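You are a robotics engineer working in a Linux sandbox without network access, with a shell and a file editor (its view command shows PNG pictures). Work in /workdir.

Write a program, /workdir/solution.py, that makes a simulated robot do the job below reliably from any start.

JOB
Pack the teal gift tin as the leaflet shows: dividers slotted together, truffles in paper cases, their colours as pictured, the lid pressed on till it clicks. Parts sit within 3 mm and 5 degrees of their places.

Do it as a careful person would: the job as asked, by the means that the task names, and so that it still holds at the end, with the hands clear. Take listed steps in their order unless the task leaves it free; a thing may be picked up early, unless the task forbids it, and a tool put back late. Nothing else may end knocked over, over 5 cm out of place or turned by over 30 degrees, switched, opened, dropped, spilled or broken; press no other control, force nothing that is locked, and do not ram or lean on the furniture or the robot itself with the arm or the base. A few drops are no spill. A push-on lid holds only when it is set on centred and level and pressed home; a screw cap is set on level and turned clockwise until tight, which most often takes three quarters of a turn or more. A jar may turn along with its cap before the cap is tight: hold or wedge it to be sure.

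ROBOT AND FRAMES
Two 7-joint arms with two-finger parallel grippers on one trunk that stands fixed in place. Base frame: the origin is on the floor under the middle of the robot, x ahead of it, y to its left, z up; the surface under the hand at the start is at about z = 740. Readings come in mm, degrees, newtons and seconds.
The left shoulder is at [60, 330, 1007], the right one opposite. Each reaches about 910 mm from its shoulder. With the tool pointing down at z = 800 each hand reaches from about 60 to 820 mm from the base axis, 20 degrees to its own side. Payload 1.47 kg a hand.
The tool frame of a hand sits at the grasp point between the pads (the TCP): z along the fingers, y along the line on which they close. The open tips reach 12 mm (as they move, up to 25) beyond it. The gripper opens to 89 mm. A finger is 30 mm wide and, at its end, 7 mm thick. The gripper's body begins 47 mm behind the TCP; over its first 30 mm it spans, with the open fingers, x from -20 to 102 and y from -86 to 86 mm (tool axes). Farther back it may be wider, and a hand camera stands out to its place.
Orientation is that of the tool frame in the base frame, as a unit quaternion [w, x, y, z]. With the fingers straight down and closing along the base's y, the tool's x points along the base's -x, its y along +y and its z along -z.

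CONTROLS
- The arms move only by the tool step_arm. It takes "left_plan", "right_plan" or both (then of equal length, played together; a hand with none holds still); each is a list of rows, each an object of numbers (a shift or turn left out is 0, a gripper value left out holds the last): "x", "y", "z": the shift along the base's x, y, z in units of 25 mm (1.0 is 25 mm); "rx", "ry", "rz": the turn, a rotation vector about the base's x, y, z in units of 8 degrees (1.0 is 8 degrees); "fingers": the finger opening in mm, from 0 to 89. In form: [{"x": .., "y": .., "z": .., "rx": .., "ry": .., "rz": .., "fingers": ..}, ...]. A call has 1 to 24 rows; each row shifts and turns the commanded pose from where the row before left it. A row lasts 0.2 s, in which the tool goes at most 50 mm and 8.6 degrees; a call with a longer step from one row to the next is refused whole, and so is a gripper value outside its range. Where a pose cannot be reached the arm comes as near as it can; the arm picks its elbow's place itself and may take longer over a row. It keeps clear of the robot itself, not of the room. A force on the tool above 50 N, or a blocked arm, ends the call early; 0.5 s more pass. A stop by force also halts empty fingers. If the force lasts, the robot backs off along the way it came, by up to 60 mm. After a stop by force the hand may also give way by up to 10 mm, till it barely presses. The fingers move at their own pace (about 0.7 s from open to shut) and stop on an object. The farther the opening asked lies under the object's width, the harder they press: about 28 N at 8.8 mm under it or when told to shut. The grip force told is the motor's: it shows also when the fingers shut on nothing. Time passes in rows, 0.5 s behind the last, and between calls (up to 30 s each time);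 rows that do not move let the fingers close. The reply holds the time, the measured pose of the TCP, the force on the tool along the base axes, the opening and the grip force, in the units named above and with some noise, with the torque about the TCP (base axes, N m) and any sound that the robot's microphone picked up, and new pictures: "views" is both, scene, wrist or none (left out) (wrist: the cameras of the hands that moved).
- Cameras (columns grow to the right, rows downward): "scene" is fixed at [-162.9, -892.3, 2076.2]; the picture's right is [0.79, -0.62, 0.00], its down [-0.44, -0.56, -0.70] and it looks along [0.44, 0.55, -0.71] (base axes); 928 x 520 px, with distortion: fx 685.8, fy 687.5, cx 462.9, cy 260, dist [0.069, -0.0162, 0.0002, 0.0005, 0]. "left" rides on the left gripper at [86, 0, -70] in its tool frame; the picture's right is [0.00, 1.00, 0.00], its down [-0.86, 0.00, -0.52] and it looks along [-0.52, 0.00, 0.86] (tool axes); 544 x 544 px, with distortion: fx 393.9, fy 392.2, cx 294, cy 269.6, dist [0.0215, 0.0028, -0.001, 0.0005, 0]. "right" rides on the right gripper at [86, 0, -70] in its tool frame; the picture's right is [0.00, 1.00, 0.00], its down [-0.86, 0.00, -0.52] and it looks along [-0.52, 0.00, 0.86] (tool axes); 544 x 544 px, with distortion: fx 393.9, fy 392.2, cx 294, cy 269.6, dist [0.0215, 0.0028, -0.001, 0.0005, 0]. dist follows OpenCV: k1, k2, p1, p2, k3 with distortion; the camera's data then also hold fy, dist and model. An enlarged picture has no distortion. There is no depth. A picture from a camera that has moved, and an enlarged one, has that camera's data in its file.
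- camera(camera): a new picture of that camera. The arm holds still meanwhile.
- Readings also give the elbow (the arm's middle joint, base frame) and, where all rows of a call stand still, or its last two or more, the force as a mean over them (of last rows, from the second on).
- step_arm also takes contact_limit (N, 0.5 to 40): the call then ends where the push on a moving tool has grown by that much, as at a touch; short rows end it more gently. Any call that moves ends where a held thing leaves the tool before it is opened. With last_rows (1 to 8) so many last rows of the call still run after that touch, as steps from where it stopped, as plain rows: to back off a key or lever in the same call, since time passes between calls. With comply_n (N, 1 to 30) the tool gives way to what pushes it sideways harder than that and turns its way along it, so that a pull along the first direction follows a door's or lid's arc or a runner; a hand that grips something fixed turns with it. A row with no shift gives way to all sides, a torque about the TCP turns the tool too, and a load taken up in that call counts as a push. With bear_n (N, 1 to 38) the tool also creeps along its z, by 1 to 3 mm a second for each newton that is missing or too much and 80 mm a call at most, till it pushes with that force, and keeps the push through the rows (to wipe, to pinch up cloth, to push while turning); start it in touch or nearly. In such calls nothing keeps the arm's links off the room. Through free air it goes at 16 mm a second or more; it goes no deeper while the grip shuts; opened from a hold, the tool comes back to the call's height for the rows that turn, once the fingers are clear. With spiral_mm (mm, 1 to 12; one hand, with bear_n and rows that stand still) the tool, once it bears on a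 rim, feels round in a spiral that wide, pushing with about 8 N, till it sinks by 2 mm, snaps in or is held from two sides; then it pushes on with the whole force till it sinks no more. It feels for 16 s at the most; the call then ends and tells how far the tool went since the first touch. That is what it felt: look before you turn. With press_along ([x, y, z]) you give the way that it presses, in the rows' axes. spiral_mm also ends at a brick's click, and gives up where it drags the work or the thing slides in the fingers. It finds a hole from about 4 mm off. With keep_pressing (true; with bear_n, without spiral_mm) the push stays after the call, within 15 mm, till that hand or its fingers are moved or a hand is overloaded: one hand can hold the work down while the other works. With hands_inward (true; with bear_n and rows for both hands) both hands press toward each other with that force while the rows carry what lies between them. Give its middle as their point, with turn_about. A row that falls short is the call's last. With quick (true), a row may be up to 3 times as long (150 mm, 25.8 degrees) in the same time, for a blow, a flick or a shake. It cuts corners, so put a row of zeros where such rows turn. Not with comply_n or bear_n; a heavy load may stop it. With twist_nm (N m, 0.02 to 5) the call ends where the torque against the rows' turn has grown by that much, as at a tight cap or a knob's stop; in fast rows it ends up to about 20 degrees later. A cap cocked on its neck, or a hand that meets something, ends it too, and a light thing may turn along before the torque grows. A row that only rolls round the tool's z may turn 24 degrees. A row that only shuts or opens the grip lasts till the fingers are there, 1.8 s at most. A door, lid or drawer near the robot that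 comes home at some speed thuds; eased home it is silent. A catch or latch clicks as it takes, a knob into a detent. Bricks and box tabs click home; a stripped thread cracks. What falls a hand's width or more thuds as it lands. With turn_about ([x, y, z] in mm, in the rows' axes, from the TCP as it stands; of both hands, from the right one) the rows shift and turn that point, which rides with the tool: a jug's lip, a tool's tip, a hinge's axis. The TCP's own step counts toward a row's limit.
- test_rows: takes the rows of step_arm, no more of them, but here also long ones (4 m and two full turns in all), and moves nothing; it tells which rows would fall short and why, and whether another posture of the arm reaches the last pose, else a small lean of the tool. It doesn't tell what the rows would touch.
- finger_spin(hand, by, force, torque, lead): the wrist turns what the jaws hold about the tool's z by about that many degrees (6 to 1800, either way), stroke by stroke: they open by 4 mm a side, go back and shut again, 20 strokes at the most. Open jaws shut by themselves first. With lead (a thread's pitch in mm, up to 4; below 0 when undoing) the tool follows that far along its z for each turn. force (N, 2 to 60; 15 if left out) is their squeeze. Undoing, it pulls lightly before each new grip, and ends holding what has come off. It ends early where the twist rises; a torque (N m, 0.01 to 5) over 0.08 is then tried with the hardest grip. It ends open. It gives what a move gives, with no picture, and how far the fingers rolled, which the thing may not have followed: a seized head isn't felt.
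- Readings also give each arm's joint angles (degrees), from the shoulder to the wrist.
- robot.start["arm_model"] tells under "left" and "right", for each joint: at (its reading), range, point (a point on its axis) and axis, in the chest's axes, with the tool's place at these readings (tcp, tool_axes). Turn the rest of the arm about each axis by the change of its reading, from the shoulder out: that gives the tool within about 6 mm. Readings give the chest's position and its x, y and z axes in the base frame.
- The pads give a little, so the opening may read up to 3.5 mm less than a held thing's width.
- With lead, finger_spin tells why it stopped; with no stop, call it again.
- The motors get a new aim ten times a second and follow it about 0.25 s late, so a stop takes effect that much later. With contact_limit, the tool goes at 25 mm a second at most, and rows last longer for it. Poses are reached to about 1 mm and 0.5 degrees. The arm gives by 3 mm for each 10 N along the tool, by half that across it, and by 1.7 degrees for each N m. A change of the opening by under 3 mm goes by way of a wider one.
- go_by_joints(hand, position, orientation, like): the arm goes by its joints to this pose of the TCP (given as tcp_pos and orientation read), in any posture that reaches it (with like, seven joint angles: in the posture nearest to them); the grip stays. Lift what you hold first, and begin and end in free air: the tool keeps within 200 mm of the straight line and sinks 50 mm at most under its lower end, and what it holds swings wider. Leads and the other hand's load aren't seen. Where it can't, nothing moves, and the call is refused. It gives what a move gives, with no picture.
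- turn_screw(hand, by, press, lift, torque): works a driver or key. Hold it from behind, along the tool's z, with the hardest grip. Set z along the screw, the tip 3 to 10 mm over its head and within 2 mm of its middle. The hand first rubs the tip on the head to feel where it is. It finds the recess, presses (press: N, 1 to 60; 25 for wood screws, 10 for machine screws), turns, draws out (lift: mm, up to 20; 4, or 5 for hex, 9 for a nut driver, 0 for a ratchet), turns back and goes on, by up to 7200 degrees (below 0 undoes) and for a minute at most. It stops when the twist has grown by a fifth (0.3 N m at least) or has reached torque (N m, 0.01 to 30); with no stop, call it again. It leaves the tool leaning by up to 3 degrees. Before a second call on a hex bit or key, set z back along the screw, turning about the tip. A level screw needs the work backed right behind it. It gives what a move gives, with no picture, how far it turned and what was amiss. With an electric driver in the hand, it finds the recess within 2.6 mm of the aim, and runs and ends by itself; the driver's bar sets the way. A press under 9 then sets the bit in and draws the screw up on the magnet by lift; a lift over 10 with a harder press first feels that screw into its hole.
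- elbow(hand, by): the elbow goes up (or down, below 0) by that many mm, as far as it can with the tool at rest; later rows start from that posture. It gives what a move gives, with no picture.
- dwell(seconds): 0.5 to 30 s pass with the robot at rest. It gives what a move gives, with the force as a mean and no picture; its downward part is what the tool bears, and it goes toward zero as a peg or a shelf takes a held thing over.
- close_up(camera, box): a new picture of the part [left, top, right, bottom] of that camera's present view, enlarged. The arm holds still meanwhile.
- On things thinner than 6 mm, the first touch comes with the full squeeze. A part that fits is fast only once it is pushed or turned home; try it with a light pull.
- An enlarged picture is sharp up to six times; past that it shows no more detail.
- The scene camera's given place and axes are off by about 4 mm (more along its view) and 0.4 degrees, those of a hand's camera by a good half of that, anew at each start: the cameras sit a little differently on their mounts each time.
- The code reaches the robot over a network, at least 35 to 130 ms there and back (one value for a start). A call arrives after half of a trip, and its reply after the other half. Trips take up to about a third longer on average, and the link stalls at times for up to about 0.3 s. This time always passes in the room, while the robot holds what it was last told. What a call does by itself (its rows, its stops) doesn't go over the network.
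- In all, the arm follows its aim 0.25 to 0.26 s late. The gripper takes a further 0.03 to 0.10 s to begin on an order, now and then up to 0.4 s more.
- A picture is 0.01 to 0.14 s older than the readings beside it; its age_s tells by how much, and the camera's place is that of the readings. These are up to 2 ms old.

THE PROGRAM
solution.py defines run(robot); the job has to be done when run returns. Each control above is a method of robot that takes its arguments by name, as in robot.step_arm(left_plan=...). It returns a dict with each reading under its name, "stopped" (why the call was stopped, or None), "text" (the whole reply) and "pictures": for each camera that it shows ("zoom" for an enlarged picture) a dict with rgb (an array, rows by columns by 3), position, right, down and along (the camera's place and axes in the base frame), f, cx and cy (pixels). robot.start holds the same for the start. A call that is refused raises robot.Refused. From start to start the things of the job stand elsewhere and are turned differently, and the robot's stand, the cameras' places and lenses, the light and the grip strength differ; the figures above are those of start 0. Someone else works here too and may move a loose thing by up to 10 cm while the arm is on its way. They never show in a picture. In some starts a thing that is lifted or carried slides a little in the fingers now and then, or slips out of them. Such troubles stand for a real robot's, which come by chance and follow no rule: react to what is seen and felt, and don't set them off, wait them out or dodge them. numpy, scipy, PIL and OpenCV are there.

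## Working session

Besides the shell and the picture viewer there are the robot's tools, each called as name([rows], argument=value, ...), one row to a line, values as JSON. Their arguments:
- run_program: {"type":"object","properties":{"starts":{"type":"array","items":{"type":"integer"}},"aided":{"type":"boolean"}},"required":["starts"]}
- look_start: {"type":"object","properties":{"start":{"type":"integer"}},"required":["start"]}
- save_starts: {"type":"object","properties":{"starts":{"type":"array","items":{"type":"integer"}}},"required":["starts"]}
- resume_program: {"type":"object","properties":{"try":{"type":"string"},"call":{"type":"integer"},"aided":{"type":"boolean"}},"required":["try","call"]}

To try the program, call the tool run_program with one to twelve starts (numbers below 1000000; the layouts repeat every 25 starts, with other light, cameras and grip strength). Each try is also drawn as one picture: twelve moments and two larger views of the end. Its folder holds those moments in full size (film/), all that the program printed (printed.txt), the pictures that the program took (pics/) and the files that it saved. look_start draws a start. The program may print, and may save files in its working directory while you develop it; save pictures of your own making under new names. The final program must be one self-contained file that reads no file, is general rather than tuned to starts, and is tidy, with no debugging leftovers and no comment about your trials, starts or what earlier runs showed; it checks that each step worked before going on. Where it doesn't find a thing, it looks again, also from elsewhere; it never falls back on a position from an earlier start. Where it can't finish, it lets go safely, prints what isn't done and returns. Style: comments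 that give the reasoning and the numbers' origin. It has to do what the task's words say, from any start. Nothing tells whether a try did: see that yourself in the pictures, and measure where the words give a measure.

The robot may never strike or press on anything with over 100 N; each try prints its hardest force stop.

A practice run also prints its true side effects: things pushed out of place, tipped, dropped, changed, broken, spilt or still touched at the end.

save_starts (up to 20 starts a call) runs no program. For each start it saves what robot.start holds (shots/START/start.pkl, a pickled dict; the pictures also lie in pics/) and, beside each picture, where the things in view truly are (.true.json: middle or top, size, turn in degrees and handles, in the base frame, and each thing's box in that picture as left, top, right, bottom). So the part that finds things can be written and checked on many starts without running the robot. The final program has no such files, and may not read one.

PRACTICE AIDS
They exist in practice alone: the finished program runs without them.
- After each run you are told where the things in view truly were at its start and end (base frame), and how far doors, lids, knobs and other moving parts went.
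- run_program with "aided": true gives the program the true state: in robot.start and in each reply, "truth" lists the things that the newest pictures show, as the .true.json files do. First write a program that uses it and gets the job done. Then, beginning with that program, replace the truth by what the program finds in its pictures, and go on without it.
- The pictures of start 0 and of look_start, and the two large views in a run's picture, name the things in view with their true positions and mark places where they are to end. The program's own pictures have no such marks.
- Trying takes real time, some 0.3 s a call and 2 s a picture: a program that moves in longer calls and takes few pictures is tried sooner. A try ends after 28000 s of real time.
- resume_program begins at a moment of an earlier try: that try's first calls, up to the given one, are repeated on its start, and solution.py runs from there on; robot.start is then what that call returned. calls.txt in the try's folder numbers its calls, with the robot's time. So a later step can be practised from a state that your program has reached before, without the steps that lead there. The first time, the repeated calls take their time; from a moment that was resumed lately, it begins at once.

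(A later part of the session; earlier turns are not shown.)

View /workdir/v/a.png

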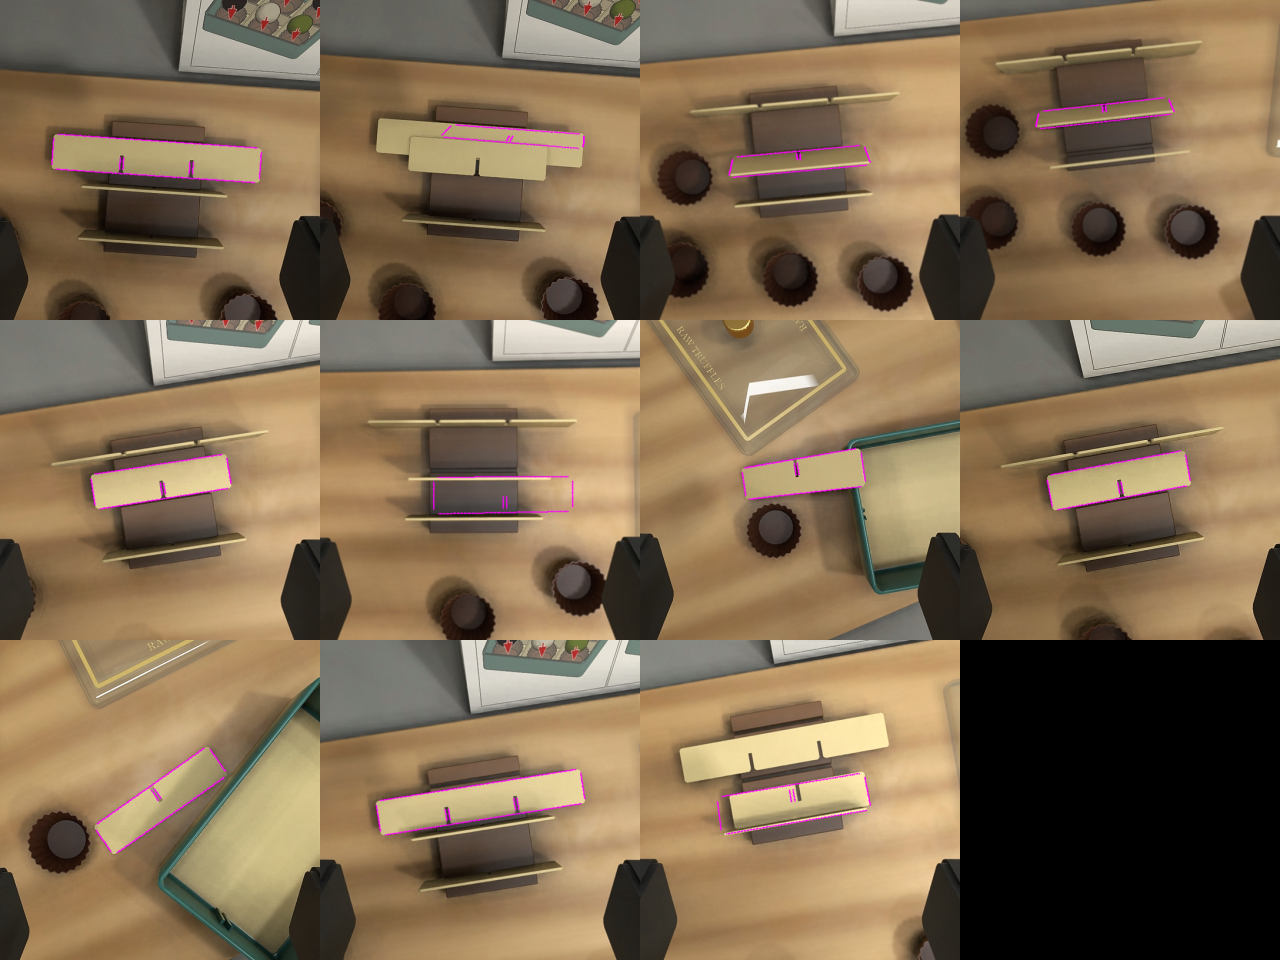

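```bash
cd /workdir; wc -l src/*.py; cat src/a_head.py src/e_arm.py
```

```text
  110 src/a_head.py
  186 src/c_view.py
  333 src/d_things.py
  287 src/e_arm.py
  252 src/f_table.py
  148 src/g_dividers.py
  133 src/h_cases.py
  146 src/i_truffles.py
   87 src/j_lid.py
   47 src/k_run.py
 1729 total
import numpy as np
import cv2
from scipy import ndimage, optimize
from scipy.spatial.transform import Rotation as Rot

UP = np.array([0., 0., 1.])
NATURAL = np.diag([1., -1., -1.])


class Trouble(Exception):
    """A step can't be done."""


class Lost(Trouble):
    """A part is nowhere to be seen."""


class Slip(Trouble):
    """A part has fallen out of the fingers."""


def unit(v):
    v = np.array(v, float)
    return v / np.linalg.norm(v, axis=-1, keepdims=True)


def wrap(angle, period=360.):
    return (angle + period / 2) % period - period / 2


def turn(vector):
    """Rotation matrix of a rotation vector given in degrees."""
    return Rot.from_rotvec(np.array(vector, float), degrees=True).as_matrix()


def turn_of(R):
    return Rot.from_matrix(R).as_rotvec(degrees=True)


def yawed(yaw):
    return turn([0, 0, yaw])


def heading(v):
    return np.degrees(np.arctan2(v[1], v[0]))


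def tool(yaw, pitch=0., roll=0.):
    """Fingers down with the camera's side toward `yaw`; `pitch` swings the fingertips toward that side."""
    return yawed(yaw) @ turn([roll, -pitch, 0]) @ NATURAL


def swing_between(a, b):
    """The shortest turn that takes direction a to direction b."""
    axis = np.cross(a, b)
    size = np.linalg.norm(axis)
    return np.eye(3) if size < 1e-9 else turn(axis / size * np.degrees(np.arctan2(size, np.dot(a, b))))


def split(R):
    """Undo tool(): the yaw, and the lean as a rotation vector in the yawed frame."""
    upright = swing_between(R[:, 2], -UP) @ R
    yaw = heading(upright[:, 0])
    return yaw, turn_of(yawed(-yaw) @ R @ NATURAL)


def tip_length(opening):
    """How far the fingertips reach beyond the TCP: they swing on 55 mm links."""
    return np.sqrt(55. ** 2 - ((opening - 18.) / 2) ** 2) - 30.


class Pose:
    """A body's place p and axes R in the base frame."""

    def __init__(self, p, R):
        self.p, self.R = np.array(p, float), R

    def out(self, points):
        return self.p + np.asarray(points, float) @ self.R.T

    def into(self, points):
        return (np.asarray(points, float) - self.p) @ self.R

    def __matmul__(self, other):
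        return Pose(self.out(other.p), self.R @ other.R)

    def inverse(self):
        return Pose(-self.p @ self.R, self.R.T)

    def nudged(self, d):
        """Shifted by d[:3] mm along and turned by d[3:] degrees about its own axes."""
        return self @ Pose(d[:3], turn(d[3:]))

    def shifted(self, d):
        return Pose(self.p + d, self.R)

    def gap(self, other):
        """How far another pose is off: mm and degrees."""
        return np.linalg.norm(other.p - self.p), np.linalg.norm(turn_of(other.R @ self.R.T))

    @property
    def yaw(self):
        return heading(self.R[:, 0])

    @property
    def tilt(self):
        return np.degrees(np.arccos(np.clip(self.R[2, 2], -1, 1)))


LEVEL = Pose([0, 0, 0], np.eye(3))
class Chain:
    """An arm's kinematics, from the model that the robot gives at the start."""

    def __init__(self, model, chest):
        self.at = np.array(model['at'], float)
        self.limits = np.array(model['range'], float)
        self.points = np.array(model['point'], float) + chest
        self.axes = unit(model['axis'])
        self.tcp = np.array(model['tcp'], float) + chest
        self.tool = Rot.from_matrix(np.array(model['tool_axes'], float).T).as_matrix()
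        self.shoulder = self.points[0]

    def forward(self, q):
        R, t = np.eye(3), np.zeros(3)
        points, axes = [], []
        for p, a, T in zip(self.points, self.axes, turn(self.axes * (q - self.at)[:, None])):
            points.append(R @ p + t)
            axes.append(R @ a)
            R, t = R @ T, t + R @ (p - T @ p)
        return R @ self.tcp + t, R @ self.tool, np.array(points), np.array(axes)

    def azimuth(self, p):
        return heading(p - self.shoulder)

    def solve(self, p, R):
        """Joint angles for a pose with the elbow straight up (joint 3 at zero), or None."""
        q = np.array([self.azimuth(p - 250 * R[:, 2]) * self.axes[0][2], 20, 0, 95, 0, 65, 0.])
        _, R0, _, axes = self.forward(q)
        q[6] = np.degrees(np.arctan2(np.cross(R0[:, 0], R[:, 0]) @ axes[6], R0[:, 0] @ R[:, 0]))
        free = [0, 1, 3, 4, 5, 6]
        for _ in range(25):
            p1, R1, points, axes = self.forward(q)
            error = np.r_[p - p1, 200 * np.radians(turn_of(R @ R1.T))]
            if np.linalg.norm(error) < 0.5:
                q[6] = wrap(q[6])
                return q
            J = np.vstack([np.cross(axes, p1 - points).T, 200 * axes.T])[:, free]
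            step = np.degrees(np.linalg.solve(J.T @ J + 50 * np.eye(6), J.T @ error))
            q[free] += step * min(1, 20 / np.abs(step).max())
            q[3] = max(q[3], 26)            # the elbow is straight at 23 degrees
        return None

    def ease(self, p, R):
        """Degrees to spare before a stretched elbow, a joint's stop or a wrung wrist; below 0 is out of reach."""
        q = self.solve(p, R)
        if q is None:
            return -90.
        stops = np.minimum(q - self.limits[:, 0], self.limits[:, 1] - q)
        return min(q[3] - 31, stops.min() - 8, 80 - abs(q[4]))


class Hand:
    """One arm with its camera. Rows add up on the commanded pose, so that pose is tracked here as `aim`."""

    def __init__(self, robot, name):
        self.robot, self.name = robot, name
        self.chain = Chain(robot.start['arm_model'][name], np.array(robot.start['chest position']))
        self.clicks = 0
        self.read(robot.start)
        self.aim = self.pose
        self.lens = robot.start['pictures'][name]
        self.eye = self.pose.inverse() @ camera_pose(self.lens)
        self.mount, self.balance = LEVEL, None
        self.load = None                    # where the held part came from, and the opening that lets go of it
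        self.home = Pose([330, np.sign(self.chain.shoulder[1]) * 420, 980], tool(0))
        self.span = next(r for r in range(800, 0, -4) if self.chain.ease(
            np.r_[self.chain.shoulder[:2] + [r, 0], CLEAR + tip_length(0)], tool(0)) > 3)

    def read(self, reply):
        w, x, y, z = reply[self.name + '_orientation']
        self.pose = Pose(reply[self.name + '_tcp_pos'], Rot.from_quat([x, y, z, w]).as_matrix())
        self.width = reply[self.name + '_width']
        self.joints = reply[self.name + '_joint angles']
        self.clicks += 'heard: snap' in reply.get('text', '')
        self.reply = reply

    @property
    def tips(self):
        return self.pose.out([0, 0, tip_length(self.width)])

    def reaches(self, *poses):
        return all(self.chain.ease(pose.p, pose.R) > 0 for pose in poses)

    def distance(self, p):
        return np.linalg.norm((p - self.chain.shoulder)[..., :2], axis=-1)

    def outward(self, p, yaws):
        """These yaws, first those that point most nearly away from the shoulder at p."""
        return sorted(yaws, key=lambda yaw: abs(wrap(yaw - self.chain.azimuth(p))))

    def play(self, rows, **options):
        try:
            self.read(self.robot.step_arm(**{self.name + '_plan': rows}, **options))
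        except self.robot.Refused as why:
            self.aim = self.pose
            raise Trouble(f'a move was refused: {why}') from why
        return self.reply['stopped']

    def path(self, goal, step):
        """Poses from the aim to the goal. The yaw goes the way round that keeps the wrist off its stop."""
        start = self.aim
        (yaw0, lean0), (yaw1, lean1) = split(start.R), split(goal.R)
        yaw0, yaw1 = (self.chain.azimuth(p) + wrap(yaw - self.chain.azimuth(p))
                      for p, yaw in ((start.p, yaw0), (goal.p, yaw1)))
        if start.gap(goal)[1] < 10:
            yaw1 = yaw0 + wrap(yaw1 - yaw0)
        degrees = abs(yaw1 - yaw0) + np.linalg.norm(lean1 - lean0)
        n = int(max(1, np.ceil(start.gap(goal)[0] / step), np.ceil(degrees / 8.4)))
        return [Pose(start.p + s * (goal.p - start.p),
                     yawed(yaw0 + s * (yaw1 - yaw0)) @ turn(lean0 + s * (lean1 - lean0)) @ NATURAL)
                for s in np.arange(1, n + 1) / n]

    def catch_up(self):
        """After a move: a hand that was held back goes on from where it is, and a load may have been lost."""
        mm, degrees = self.pose.gap(self.aim)
        if mm > 2.6 or degrees > 1.2:
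            self.aim = self.pose
        if 'left the tool' in (self.reply['stopped'] or '') and self.load is not None:
            before = self.width             # a light grip may be taken for none, but what is held stops the fingers
            self.check(self.grip(max(before - 4, 0)) > max(before - 2, 0.8))

    def move(self, goal, step=40., fingers=None, touch=None, give=None, bear=None):
        """Go in a straight line, `step` mm a row, or till the push grows by `touch` N. Returns why it stopped.

        With `give` the hand yields to a sideways push of that many N; with `bear` it keeps pressing down that hard.
        """
        poses = self.path(goal, step)
        options = {name: value for name, value in (('contact_limit', touch), ('comply_n', give), ('bear_n', bear)) if value}
        stopped = None
        while poses and not stopped:
            part, poses = poses[:22], poses[22:]
            start, rows = self.aim, []
            for pose in part:
                numbers = np.r_[(pose.p - self.aim.p) / 25, turn_of(pose.R @ self.aim.R.T) / 8]
                rows.append(dict(zip(('x', 'y', 'z', 'rx', 'ry', 'rz'), map(float, numbers))))
                self.aim = pose
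            if fingers is not None:
                rows[0]['fingers'] = float(fingers)
            if not poses and not give:      # the arm creeps on by a millimetre, which would spoil readings and pictures
                rows += [{'z': 0.}] * 2
            stopped = self.play(rows, **options)
            if give or bear or stopped and 'left the tool' in stopped:
                self.aim = self.pose
            elif stopped:                   # the commanded pose now lies on the line, as far along as the tool got
                way = unit(self.aim.p - start.p + 1e-9)
                self.aim = Pose(start.p + way * ((self.pose.p - start.p) @ way),
                                self.aim.R if self.pose.gap(self.aim)[1] < 1 else self.pose.R)
        self.catch_up()
        return stopped

    def shift(self, d, **options):
        return self.move(self.aim.shifted(d), **options)

    def grip(self, opening):
        self.play([{'fingers': float(opening)}] + [{'z': 0.}] * 2)      # the gripper may begin 0.4 s late
        return self.width

    def jump(self, goal):
        """Go by the joints, to the posture with the elbow straight up. Where that is refused, nothing moves."""
        x, y, z, w = map(float, Rot.from_matrix(goal.R).as_quat())
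        try:
            self.read(self.robot.go_by_joints(hand=self.name, position=goal.p.tolist(), orientation=[w, x, y, z],
                                              like=self.chain.solve(goal.p, goal.R).tolist()))
        except self.robot.Refused:
            return
        self.aim = goal
        self.catch_up()

    def rise(self):
        """Draw the fingers back along themselves till they are over everything on the board."""
        for _ in range(3):
            if self.tips[2] < CLEAR - 3:
                self.move(raised(self.aim), step=20)

    def strays(self, goal):
        """In straight moves the elbow swings out toward the wall: bit by bit over many of them, and at once near
        the shoulder or where the hand turns while it leans far."""
        (yaw0, lean0), (yaw1, lean1) = split(self.aim.R), split(goal.R)
        if abs(wrap(yaw1 - yaw0)) > 30 and max(np.linalg.norm(lean0), np.linalg.norm(lean1)) > 35:
            return True
        return self.load is None and (abs(self.joints[2]) > 25 or min(self.distance(self.aim.p), self.distance(goal.p)) < 330)

    def travel(self, goal, fingers=None):
        """Go through free air; by the joints 50 mm higher up, as the hand may sink that much on the way."""
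        self.rise()
        high = raised(goal, CLEAR + 50)
        nearer = high.shifted(40 * unit((self.chain.shoulder - high.p) * [1, 1, 0]))
        for via in (high, nearer) if self.strays(goal) else ():
            if self.reaches(via):
                if self.tips[2] < CLEAR + 45:
                    self.move(raised(self.aim, CLEAR + 50))
                self.jump(via)
                break
        for _ in range(3):
            stopped = self.move(goal, fingers=fingers)
            if self.pose.gap(goal)[0] < 3 and self.pose.gap(goal)[1] < 2:
                return
            if stopped and 'left the tool' not in stopped:
                break
        raise Trouble(f'the {self.name} hand did not get to {goal.p.round()}')

    def park(self):
        if self.pose.gap(self.home)[0] > 10:
            self.travel(self.home)

    def settle(self, p, within=0.4):
        """The joints stick and then jump by about a millimetre: nudge till the reading is near p sideways."""
        for _ in range(6):
            error = p - self.pose.p
            if np.linalg.norm(error[:2]) <= within and abs(error[2]) < 1.2:
                break
            self.shift(np.clip(error * [0.8, 0.8, 0.6], -2, 2))

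    def approach(self, goal, exact_from=None, touch=2.5, beyond=0.):
        """Feel the way to the goal, getting exactly in line `exact_from` mm over it. Returns the mm still missing."""
        if exact_from is None:
            self.move(goal.shifted(-beyond * UP), step=5, touch=touch)
        elif not self.move(goal.shifted(exact_from * UP), step=5, touch=touch):
            self.settle(goal.p + exact_from * UP)
            self.shift((goal.p[2] - beyond - self.pose.p[2]) * UP, step=3, touch=touch)
        return self.pose.p[2] - goal.p[2]

    def lift(self, release):
        """Take up what the fingers have got hold of."""
        self.load = (self.aim, release)
        self.shift(10 * UP, step=5)
        self.rise()

    def check(self, holding):
        if not holding:
            self.load = None
            self.grip(0)
            raise Slip('it slipped out of the fingers')

    def release(self, opening=None):
        """Let go, and draw the fingers straight up out of the tin."""
        opening, self.load = self.load[1] if opening is None else opening, None
        self.grip(opening)
        self.shift(20 * UP, step=10)

    def put_back(self):
        if self.load is not None:
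            self.travel(raised(self.load[0]))
            self.approach(self.load[0])
            self.release()
        self.rise()

    def vantage(self, target, distance, yaw, slant=0.):
        """The pose that looks at a target from `slant` degrees off the vertical, on the side toward `yaw`."""
        R = tool(yaw, CAMERA_SLANT - slant)
        return Pose(target - R @ self.eye.out([0, 0, distance]), R)

    def look(self, target=None, radius=None):
        """An enlarged picture, which has no distortion, of all within `radius` mm of the target, or of everything."""
        size = self.lens['rgb'].shape[0]
        box = [0, 0, size, size]
        if target is not None:
            X = (self.pose @ self.eye).into(target)
            half = int(np.clip(self.lens['f'] * radius / max(X[2], 1), size / 12, size / 2))
            middle = [self.lens['cx'], self.lens['cy']] + self.lens['f'] * X[:2] / max(X[2], 1)
            u, v = map(int, np.clip(middle, half, size - half))
            box = [u - half, v - half, u + half, v + half]
        picture = self.robot.close_up(camera=self.name, box=box)['pictures']['zoom']
        if self.balance is None:
            self.balance = white_balance(picture)
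        return View(picture, self.mount, self.pose, self.width, self.balance)

    def look_down(self, target, distance, radius, aside=0.):
        """Look from straight above, or from as near to that as the arm reaches."""
        yaw = self.chain.azimuth(target) + aside
        for slant in (0, -12, -24, -36):
            pose = self.vantage(target, distance, yaw, slant)
            if self.reaches(pose):
                self.travel(pose, fingers=89)
                return self.look(target, radius)
        raise Trouble(f'the {self.name} hand cannot get a view of {target.round()}')


def at_tips(point, R, opening=0.):
    """The hand's pose with the middle between its fingertips at a point."""
    return Pose(point - R[:, 2] * tip_length(opening), R)


def raised(pose, height=CLEAR):
    """The same pose, drawn back along the fingers to the height at which things are carried."""
    low = height - pose.out([0, 0, tip_length(0)])[2]
    return pose.shifted(pose.R[:, 2] * max(low, 0) / min(pose.R[2, 2], -0.5))
```

```bash
cd /workdir; cat src/f_table.py src/g_dividers.py src/k_run.py
```

```text
# The tin's six cells lie on a 52 mm grid. Seen from above with the tin's length from left to right, the leaflet
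# shows pistachio, coconut, dark in the far row and the reverse in the near one: the same from either side.
CELLS = [(np.array([x, y, TIN_FLOOR]), kind) for y, kinds in ((26.2, ('pistachio', 'coconut', 'dark')),
                                                              (-26.2, ('dark', 'coconut', 'pistachio')))
         for x, kind in zip((-52.2, 0, 52.2), kinds)]
MIDDLES = np.array([cell for cell, _ in CELLS])


class Table:
    """The two hands, what they have seen of the table, and the tin on it."""

    def __init__(self, robot):
        self.hands = self.left, self.right = Hand(robot, 'left'), Hand(robot, 'right')
        self.busy = self.left
        self.tin = self.inside = self.bounds = None
        self.views, self.surveys, self.leads = [], 0, {}
        self.truffles_begun = False
        for hand in self.hands:
            hand.jump(hand.home)

    def other(self, hand):
        return self.right if hand is self.left else self.left

    def use(self, hand):
        """Make room for a hand by parking the other one."""
        self.other(hand).park()
        self.busy = hand
        return hand

    def nearest(self, p):
        return sorted(self.hands, key=lambda hand: hand.distance(p))

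    def survey(self):
        """Look the whole table over from 430 mm up, each time from other places.

        A view spans 590 mm, but only the 200 mm between the fingers reach the near edge, hence the close spacing.
        """
        x, aside = ((620, 0), (540, -60), (650, 25))[self.surveys % 3]
        self.surveys += 1
        self.views, self.leads = [], {}
        for hand, ys in ((self.right, (-75, -240)), (self.left, (90, 255, 400))):
            for y in ys:
                self.use(hand).travel(hand.vantage(np.array([x, y + aside, BOARD]), 430, 0), fingers=89)
                self.views.append(hand.look())

    def off_tin(self, p):
        """How far points are outside the tin; below 0 they are inside."""
        beyond = np.abs(self.tin.into(p)[..., :2]) - [81, 55]
        return np.linalg.norm(np.maximum(beyond, 0), axis=-1) + np.minimum(beyond.max(-1), 0)

    def way_round(self, start, cell):
        """Points that lead round the tin to a cell, so that a part that slips won't fall into another one."""
        (x, y, _), side = self.tin.into(start), 85 * np.sign(cell[1])
        end = np.copysign(111, x + cell[0])
        corners = [] if y / side > 0.8 else [(end, side)] if abs(x) > 100 else [(end, -side), (end, side)]
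        return [self.tin.out([*point, 0]) for point in corners + [(cell[0], side)]]

    def ground(self, p):
        return BOARD if self.inside(p) > 0 else COUNTER

    def on_leaflet(self, p):
        return p[0] > self.bounds[1][0] - 55 and self.inside(p) <= 0

    def within_bounds(self, p):
        return np.all((self.bounds[0] < p[:2]) & (p[:2] < self.bounds[1]))

    def spotted(self, spot):
        """What `spot` finds outside the tin in the survey's pictures, as (score, place, ...), best first."""
        return distinct([find for view in self.views for find in spot(view, view.camera.p, 260)
                         if self.off_tin(find[1]) > 0 and self.within_bounds(find[1])], 25)

    def find(self, name, spot, examine, keep=False):
        """Follow up the survey's leads till one bears a close look; survey anew when they run out."""
        for fresh in range(3):
            if fresh:
                self.survey()
            if name not in self.leads:
                self.leads[name] = self.spotted(spot)
            leads = self.leads[name]
            while leads:
                lead = leads.pop(0)
                found = examine(lead[1])
                if found is not None:
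                    leads[:0] = [lead] * keep
                    return found
        raise Lost(f'no {name} is to be seen')

    def find_tin(self):
        """Look round about where the tin was, then over the whole table."""
        for fresh in range(4):
            if fresh or self.tin is None:
                self.survey()
                self.tin = max((find for view in self.views for find in tins(view)), key=lambda find: find[0])[1]
            hand = self.use(self.nearest(self.tin.p)[0])
            pose, share = spot_tin(hand.look_down(self.tin.p + TIN_RIM * UP, 330, 210), self.tin.p, 110)
            if share > 0.6:
                self.tin = pose
                return
        raise Trouble('the tin is not to be seen')

    def track_tin(self, view):
        """Update the tin's place from a picture; False if it isn't where it was."""
        pose, share = fit([view], tin_outline, self.tin, [2, 2, 0, 0, 0, 1.5], [4, 2, 1.2])
        if share > 0.55:
            self.tin = pose
        return share > 0.55

    def follow_tin(self, hand):
        """Look for the tin from where the hand hovers. True if it has stayed put, else find it for the next try."""
        view, before = hand.look(), self.tin
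        if not self.track_tin(view):
            self.tin, share = spot_tin(view, before.p, 110)
            if share < 0.6:
                hand.shift(100 * UP)
                self.tin, share = spot_tin(hand.look(), before.p, 110)
            if share < 0.6:
                self.tin = before
                raise Trouble('the tin has gone from under the hand')
        return before.gap(self.tin)[0] < 6 and before.gap(self.tin)[1] < 4, view

    def inspect(self):
        """A picture of the tin from straight above, where no wall hides any of the cells."""
        for _ in range(3):
            view = self.use(self.busy).look_down(self.tin.p + 25 * UP, 250, 112)
            if self.track_tin(view):
                return view
            self.find_tin()
        raise Trouble('the tin cannot be measured')

    def calibrate(self, hand):
        """The camera sits a few mm off its told place. Views from all round the tin agree only for its true place."""
        for enough in (0.85, 0.75, 0.6):
            self.use(hand)
            target, views = self.tin.p + 25 * UP, []
            for aside, distance, slant in ((-135, 210, 31), (-90, 260, 0), (-45, 190, 31), (0, 260, 0), (45, 230, 45),
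                                           (90, 260, 0), (135, 190, 31)):
                pose = hand.vantage(target, distance, hand.chain.azimuth(target) + aside, slant)
                if hand.reaches(pose):
                    hand.travel(pose, fingers=89)
                    views.append(hand.look(target, 125))
            pose, share = fit(views, lambda eye: tin_outline(eye, empty=True), self.tin, [9, 9, 0.2, 0.4, 0.4, 5],
                              [7, 4, 2, 1.2, 1.2], mount_slack=[4, 4, 7, 0.5, 0.5, 0.5])
            if share > enough and len(views) > 3:
                self.tin, hand.mount = pose, views[0].told.inverse() @ views[0].camera
                return
            self.find_tin()
        raise Trouble(f'the {hand.name} camera cannot be calibrated')

    def chart(self):
        """From the survey: how far points are from anything but the tin. Also notes how far inside the board they are."""
        step, points = 4., grid([620, 80, BOARD], 600, 4.)
        seen, bare = np.zeros((2,) + points.shape[:2], bool)
        for view in self.views:
            visible = view.sees(points)
            for height in (0, TIN_RIM / 2, TIN_RIM):
                visible &= self.off_tin(points + (view.camera.p - points) * height / (view.camera.p[2] - BOARD)) > 8
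            seen |= visible
            bare |= visible & (view.at(wood, points) > 0.5)
        bare = ndimage.binary_opening(bare)
        labels, _ = ndimage.label(ndimage.binary_closing(bare | (self.off_tin(points) < 10), iterations=2))
        outline = np.argwhere(bare & (labels == np.bincount(labels[bare]).argmax()))[:, ::-1].astype(np.float32)
        corners = cv2.boxPoints(cv2.minAreaRect(outline))
        board = cv2.fillConvexPoly(np.zeros(bare.shape, np.uint8), np.rint(corners).astype(int), 1)
        # The counter is free in front of the board and to its right. Walls stand some 180 mm behind it and to its
        # left, from which the hand has to keep 130 mm.
        self.bounds = points[0, 0, :2] + step * np.array([corners.min(0), corners.max(0)]) + [[-230, -200], [50, 50]]
        inside = ndimage.distance_transform_edt(board) * step - step / 2
        taken = ndimage.binary_opening(seen & ~bare & (inside > 8), np.ones((2, 2)))
        for _, p in self.spotted(spot_cases):
            taken |= np.linalg.norm(points - p, axis=-1) < CASE_RIM + 3
        for _, _, lid in self.spotted(lids)[:1]:
            taken |= np.all(np.abs(lid.into(points)[..., :2]) < [86, 60], axis=-1)
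        room = ndimage.distance_transform_edt(~taken) * step

        def reader(image):
            return lambda p: ndimage.map_coordinates(image, np.atleast_2d(p - points[0, 0]).T[1::-1] / step, order=1)
        self.inside = reader(inside)
        return reader(room)

    def free_spot(self, hand, near):
        """A bare place on the board, within easy reach of a hand, to set something down."""
        room = self.chart()
        points = grid([600, 80, BOARD], 400, 8.).reshape(-1, 3)
        space = np.minimum(room(points), self.off_tin(points))
        merit = (np.minimum(space, 60) + 2 * np.minimum(self.inside(points), 30) - np.maximum(hand.distance(points) - 540, 0) / 4
                 - np.linalg.norm(points - near, axis=1) / 30)
        return points[merit.argmax()]

    def suits(self, hand, tin, margin=0.):
        """The tin must stand on the board, as it tilts where it overhangs, with every cell within the hand's reach."""
        return (hand.distance(tin.out(MIDDLES)).max() < hand.span - margin
                and self.inside(tin.out(MIDDLES * [1.35, 1.7, 0])).min() > margin)

    def station(self, hand):
        """See that the tin stands where this hand can work in it."""
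        for _ in range(3):
            if self.suits(hand, self.tin):
                break
            self.survey()
            plan = self.plan_tin(hand, self.chart())
            if plan is None:
                break
            try:
                self.move_tin(*plan)
            except Trouble as trouble:
                print('Moving the tin:', trouble)
                self.busy.grip(16)
            self.find_tin()
        return self.use(hand)

    def plan_tin(self, hand, room):
        """The nearest place that suits, and how high to lift the tin: clear of the board's edge, or over the cases."""
        body = np.vstack([rectangle(81 * s, 55 * s, 0, spacing=8.)[:, :3] for s in (1, 0.7, 0.4)])
        moves = [(x, y, yaw) for x in range(-160, 161, 8) for y in range(-200, 201, 8) for yaw in range(-90, 91, 10)]
        least, over = min(room(self.tin.out(body)).min() - 2, 6), None
        for x, y, yaw in sorted(moves, key=lambda move: np.hypot(*move[:2]) + 1.5 * abs(move[2])):
            def place(share):
                return Pose(self.tin.p + share * np.array([x, y, 0]), yawed(share * yaw) @ self.tin.R)
            goal = place(1)
            if self.suits(hand, goal, 10) and room(goal.out(body)).min() > 10:
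                if all(room(place(share).out(body)).min() > least for share in np.arange(0.05, 1, 0.05)):
                    return goal, 10.
                over = over or (goal, 30.)
        return over

    def move_tin(self, goal, lift):
        """Pinch the middle of a long wall, which no divider meets."""
        holds = [at_tips(np.array([0, side * 53.5, TIN_RIM - 10]), tool(yaw)) for side in (1, -1) for yaw in (0, 180)]
        ease, hand, hold = max(((min(hand.chain.ease(pose.p, pose.R) for pose in (raised(self.tin @ hold), raised(goal @ hold))),
                                 hand, hold) for hand in self.hands for hold in holds), key=lambda option: option[0])
        if ease < 0:
            raise Trouble('no wall is within reach')
        self.use(hand).travel(raised(self.tin @ hold), fingers=22)
        if hand.approach(self.tin @ hold) > 4 or not 1 < hand.grip(0) < 6:
            raise Trouble('the fingers missed the wall')
        hand.shift(lift * UP, step=5)
        hand.move((goal @ hold).shifted(lift * UP), step=5, touch=6)
        hand.shift(-(lift + 2) * UP, step=3, touch=2.5)
        hand.grip(14)
        self.tin = goal


def lids(view, near, half):
    pose, share = spot_lid(view, near, BOARD, half - 60)
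    frame = pose.out(rectangle(*FRAME[:2], LID_TOP)[:, :3])
    score = share * view.sees(frame).mean()
    return [(score, pose.p, pose)] if score > 0.15 else []


def tins(view):
    pose, share = spot_tin(view, view.camera.p, 180)
    return [(share * view.sees(pose.out(rectangle(79.5, 53.5, TIN_RIM)[:, :3])).mean(), pose)]
PINCH = 9.                                  # the fingertips go this far down a card
OFF_MIDDLE = {LONG: 0., SHORT: 24.}         # a short card is held beside its slot, so the fingers miss the long one


def pinched(length):
    """A card's pose in the frame of the hand that pinches it."""
    return Pose([OFF_MIDDLE[length], 0, tip_length(0) + CARD_HEIGHT / 2 - PINCH], NATURAL)


def both_ways(pose):
    return [pose, pose @ Pose([0, 0, 0], yawed(180))]


def holds_card(hand):
    return 0.8 < hand.width < 3.5


def holders(view, near, half):
    score, pose = spot_holder(view, near, half - 40)
    return [(score, pose.p)] if score > 0.45 else []


class Divider:
    """A step: one card goes into the tin. The long one slides into the end ribs, a short one onto its slot."""

    def __init__(self, table, name, length, x, yaw):
        self.table, self.name, self.length = table, name, length
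        self.place = Pose([x, 0, TIN_FLOOR + CARD_HEIGHT / 2], yawed(yaw))
        self.card, self.inserted, self.flush, self.skew_limit = None, False, False, 2.

    @property
    def seat(self):
        return self.table.tin @ self.place

    def done(self, view):
        pose, share = spot_standing(view, self.seat.p, self.length, 4, self.seat.yaw + np.arange(-20, 20.1, 0.8))
        self.card = pose if share > 0.5 else None
        if self.flush and (self.card is None or abs(self.skew) < self.skew_limit):
            self.skew_limit = 3.5
            return True
        return False

    @property
    def skew(self):
        return wrap(self.card.yaw - self.seat.yaw, 180)

    def work(self):
        if self.card is None and not self.inserted:
            self.insert(self.take())
        elif not self.flush:
            self.press(self.table.station(self.table.busy))
        else:
            self.straighten(self.table.station(self.table.busy))

    def examine(self, p):
        hand = self.table.station(self.table.nearest(p)[0])
        view = hand.look_down(p, 250, 120)
        score, holder = spot_holder(view, p, 30)
        if score > 0.5:
            card, share = spot_standing(view, holder.p + 5.5 * UP, self.length, 42, holder.yaw + np.arange(-6, 6.1, 0.6))
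            if share > 0.82:                # a short card makes two thirds of a long one
                return hand, card

    def take(self):
        """Pinch the card in its holder. To reach a far one the hand leans about the card's length."""
        hand, card = self.table.find('divider', holders, self.examine, keep=True)
        side = np.sign(card.into(hand.chain.shoulder)[1])
        top = Pose([0, 0, CARD_HEIGHT / 2 - PINCH], np.eye(3))
        grasps = [way @ pinched(self.length).inverse() for lean in range(0, 28, 2) for way in both_ways(
            card @ top @ Pose([0, 0, 0], turn([-side * lean, 0, 0])) @ top.inverse())]
        grasp = next((grasp for grasp in grasps if hand.reaches(grasp, raised(grasp), grasp.shifted(15 * UP))), None)
        if grasp is None:
            raise Trouble('the holder is out of reach')
        hand.travel(raised(grasp), fingers=14)
        if hand.approach(grasp, PINCH + 4) < 3:
            hand.grip(0)
        if not holds_card(hand):
            hand.release(14)
            raise Trouble('the fingers missed the card')
        hand.lift(10)
        return hand

    def watch(self, hand, held):
        """The hand's own camera sees the card edge on, so the other one tells how it sits in the fingers.

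        It looks from 60 degrees off the vertical, to have the teal wall behind the card and not the card-like floor.
        """
        viewer, card = self.table.other(hand), hand.pose @ held
        away = hand.chain.azimuth(card.p)
        for aside in (0, 15, -15, 30, -30, 45, -45):
            for yaw in (card.yaw + aside + 90, card.yaw + aside - 90):
                pose = viewer.vantage(card.p, 265, yaw, 60)
                if abs(wrap(yaw - away)) < 120 and viewer.reaches(pose):
                    viewer.travel(pose, fingers=89)
                    view = viewer.look(card.p - 15 * UP, 115)
                    fit([view], tin_outline, self.table.tin, np.zeros(6), [3, 1.5], mount_slack=[1, 1, 1, 0, 0, 0])
                    card, share = spot_held(view, card, self.length, hand.pose)
                    viewer.park()
                    return hand.pose.inverse() @ card if share > 0.35 else held
        return held

    def insert(self, hand):
        """A card has half a millimetre of play at each end, so the hand gives way to the rim, ribs and slots."""
        held, drop = pinched(self.length), TIN_RIM - TIN_FLOOR
        for bias in (0, 0, 0.8, -0.8, 0, 1.5, -1.5, 0):
            def goal():
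                return min((way @ held.inverse() for way in both_ways(self.seat.nudged([bias, 0, 0, 0, 0, 0]))),
                           key=lambda pose: abs(wrap(pose.yaw - hand.chain.azimuth(pose.p) - 3)))
            hand.travel(goal().shifted((drop + 32) * UP))
            hand.check(holds_card(hand))
            if not self.table.follow_tin(hand)[0]:
                continue
            held = self.watch(hand, held)
            hand.move(goal().shifted((drop + 20) * UP))
            if hand.approach(goal().shifted((drop + 3) * UP), 0.) < 2:
                hand.shift(-(drop + 3) * UP, step=3, touch=7, give=1)
            missing = hand.pose.p[2] - goal().p[2]
            if missing < (19 if self.length == LONG else 15):       # ribs or slot have it; the rest is pressed home
                hand.release()
                self.inserted = True
                return
            hand.shift((drop + 10 - missing) * UP, step=5)
        raise Trouble('the card will not go in')

    def press(self, hand):
        """Press on both halves with shut fingers; where they stop tells whether the card is down."""
        reach, stops = (52 if self.length == LONG else 26), []
        R = tool(hand.outward(self.seat.p, (self.seat.yaw + 90, self.seat.yaw - 90))[0])
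        hand.travel(raised(at_tips(self.seat.out([reach, 0, 0]), R)), fingers=0)
        if not self.table.follow_tin(hand)[0]:
            return
        for x in (reach, -reach):
            goal = at_tips(self.seat.out([x, 0, CARD_HEIGHT / 2]), R)
            hand.move(goal.shifted(28 * UP))
            hand.move(goal.shifted(-4 * UP), step=3, touch=7)
            stops.append(hand.pose.p[2] - goal.p[2])
            hand.shift((28 - stops[-1]) * UP)
        self.inserted, self.flush = max(stops) > -2.5, np.abs(stops).max() < 1.8

    def straighten(self, hand):
        """Nothing but its slot holds a short card, so it can swivel. A pinch brings it into line with the pads."""
        way = min(both_ways(self.seat), key=lambda way: abs(wrap(way.yaw - hand.chain.azimuth(way.p))))
        grasp = at_tips(way.out([-28, 0, CARD_HEIGHT / 2 - 5]), tool(way.yaw))
        hand.travel(raised(grasp), fingers=min(10 + 1.6 * abs(self.skew), 34))
        if self.table.follow_tin(hand)[0] and hand.approach(grasp, 7) < 2:
            hand.settle(grasp.p)
            hand.grip(0)
            hand.release(8)
def plan(table):
    """The leaflet's steps, in its order."""
    dividers = [Divider(table, 'the long divider', LONG, 0, 0), Divider(table, 'the first short divider', SHORT, 26, 90),
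                Divider(table, 'the second short divider', SHORT, -26, 90)]
    cases = [Case(table, f'paper case {n}', cell) for n, (cell, _) in enumerate(CELLS, 1)]
    truffles = [Truffle(table, f'truffle {n} ({kind})', case, kind)
                for n, (case, (_, kind)) in enumerate(zip(cases, CELLS), 1)]
    return dividers + cases + truffles + [Lid(table)]


def pack(table, steps, left):
    """Look into the tin, work on the first step that isn't done, and look again. `left` keeps what remains to do."""
    lid, tries = steps[-1], dict.fromkeys(steps, 0)
    while True:
        view = table.inspect()
        due = next((step for step in ([lid] if lid.covers(view) else steps) if not step.done(view)), None)
        if due is None:
            return
        left[:] = steps[steps.index(due):]
        tries[due] += 1
        if tries[due] > 8:
            raise Trouble(f'{due.name} did not work out')
        try:
            due.work()
        except Trouble as trouble:
            tries[due] += 4 * isinstance(trouble, Lost)         # the table has been searched twice over by then
            print(f'{due.name}: {trouble}; trying again')
            table.busy.put_back()


def run(robot):
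    table = Table(robot)
    steps = plan(table)
    left = steps[:]
    try:
        table.find_tin()
        table.chart()
        table.station(table.left)
        for hand in table.hands[::-1]:
            table.calibrate(hand)
        pack(table, steps, left)
        print('The tin is packed.')
    except Trouble as trouble:
        print(f'Stopped: {trouble}. Not done:', ', '.join(step.name for step in left))
    for hand in table.hands:
        hand.put_back()
        hand.park()
```

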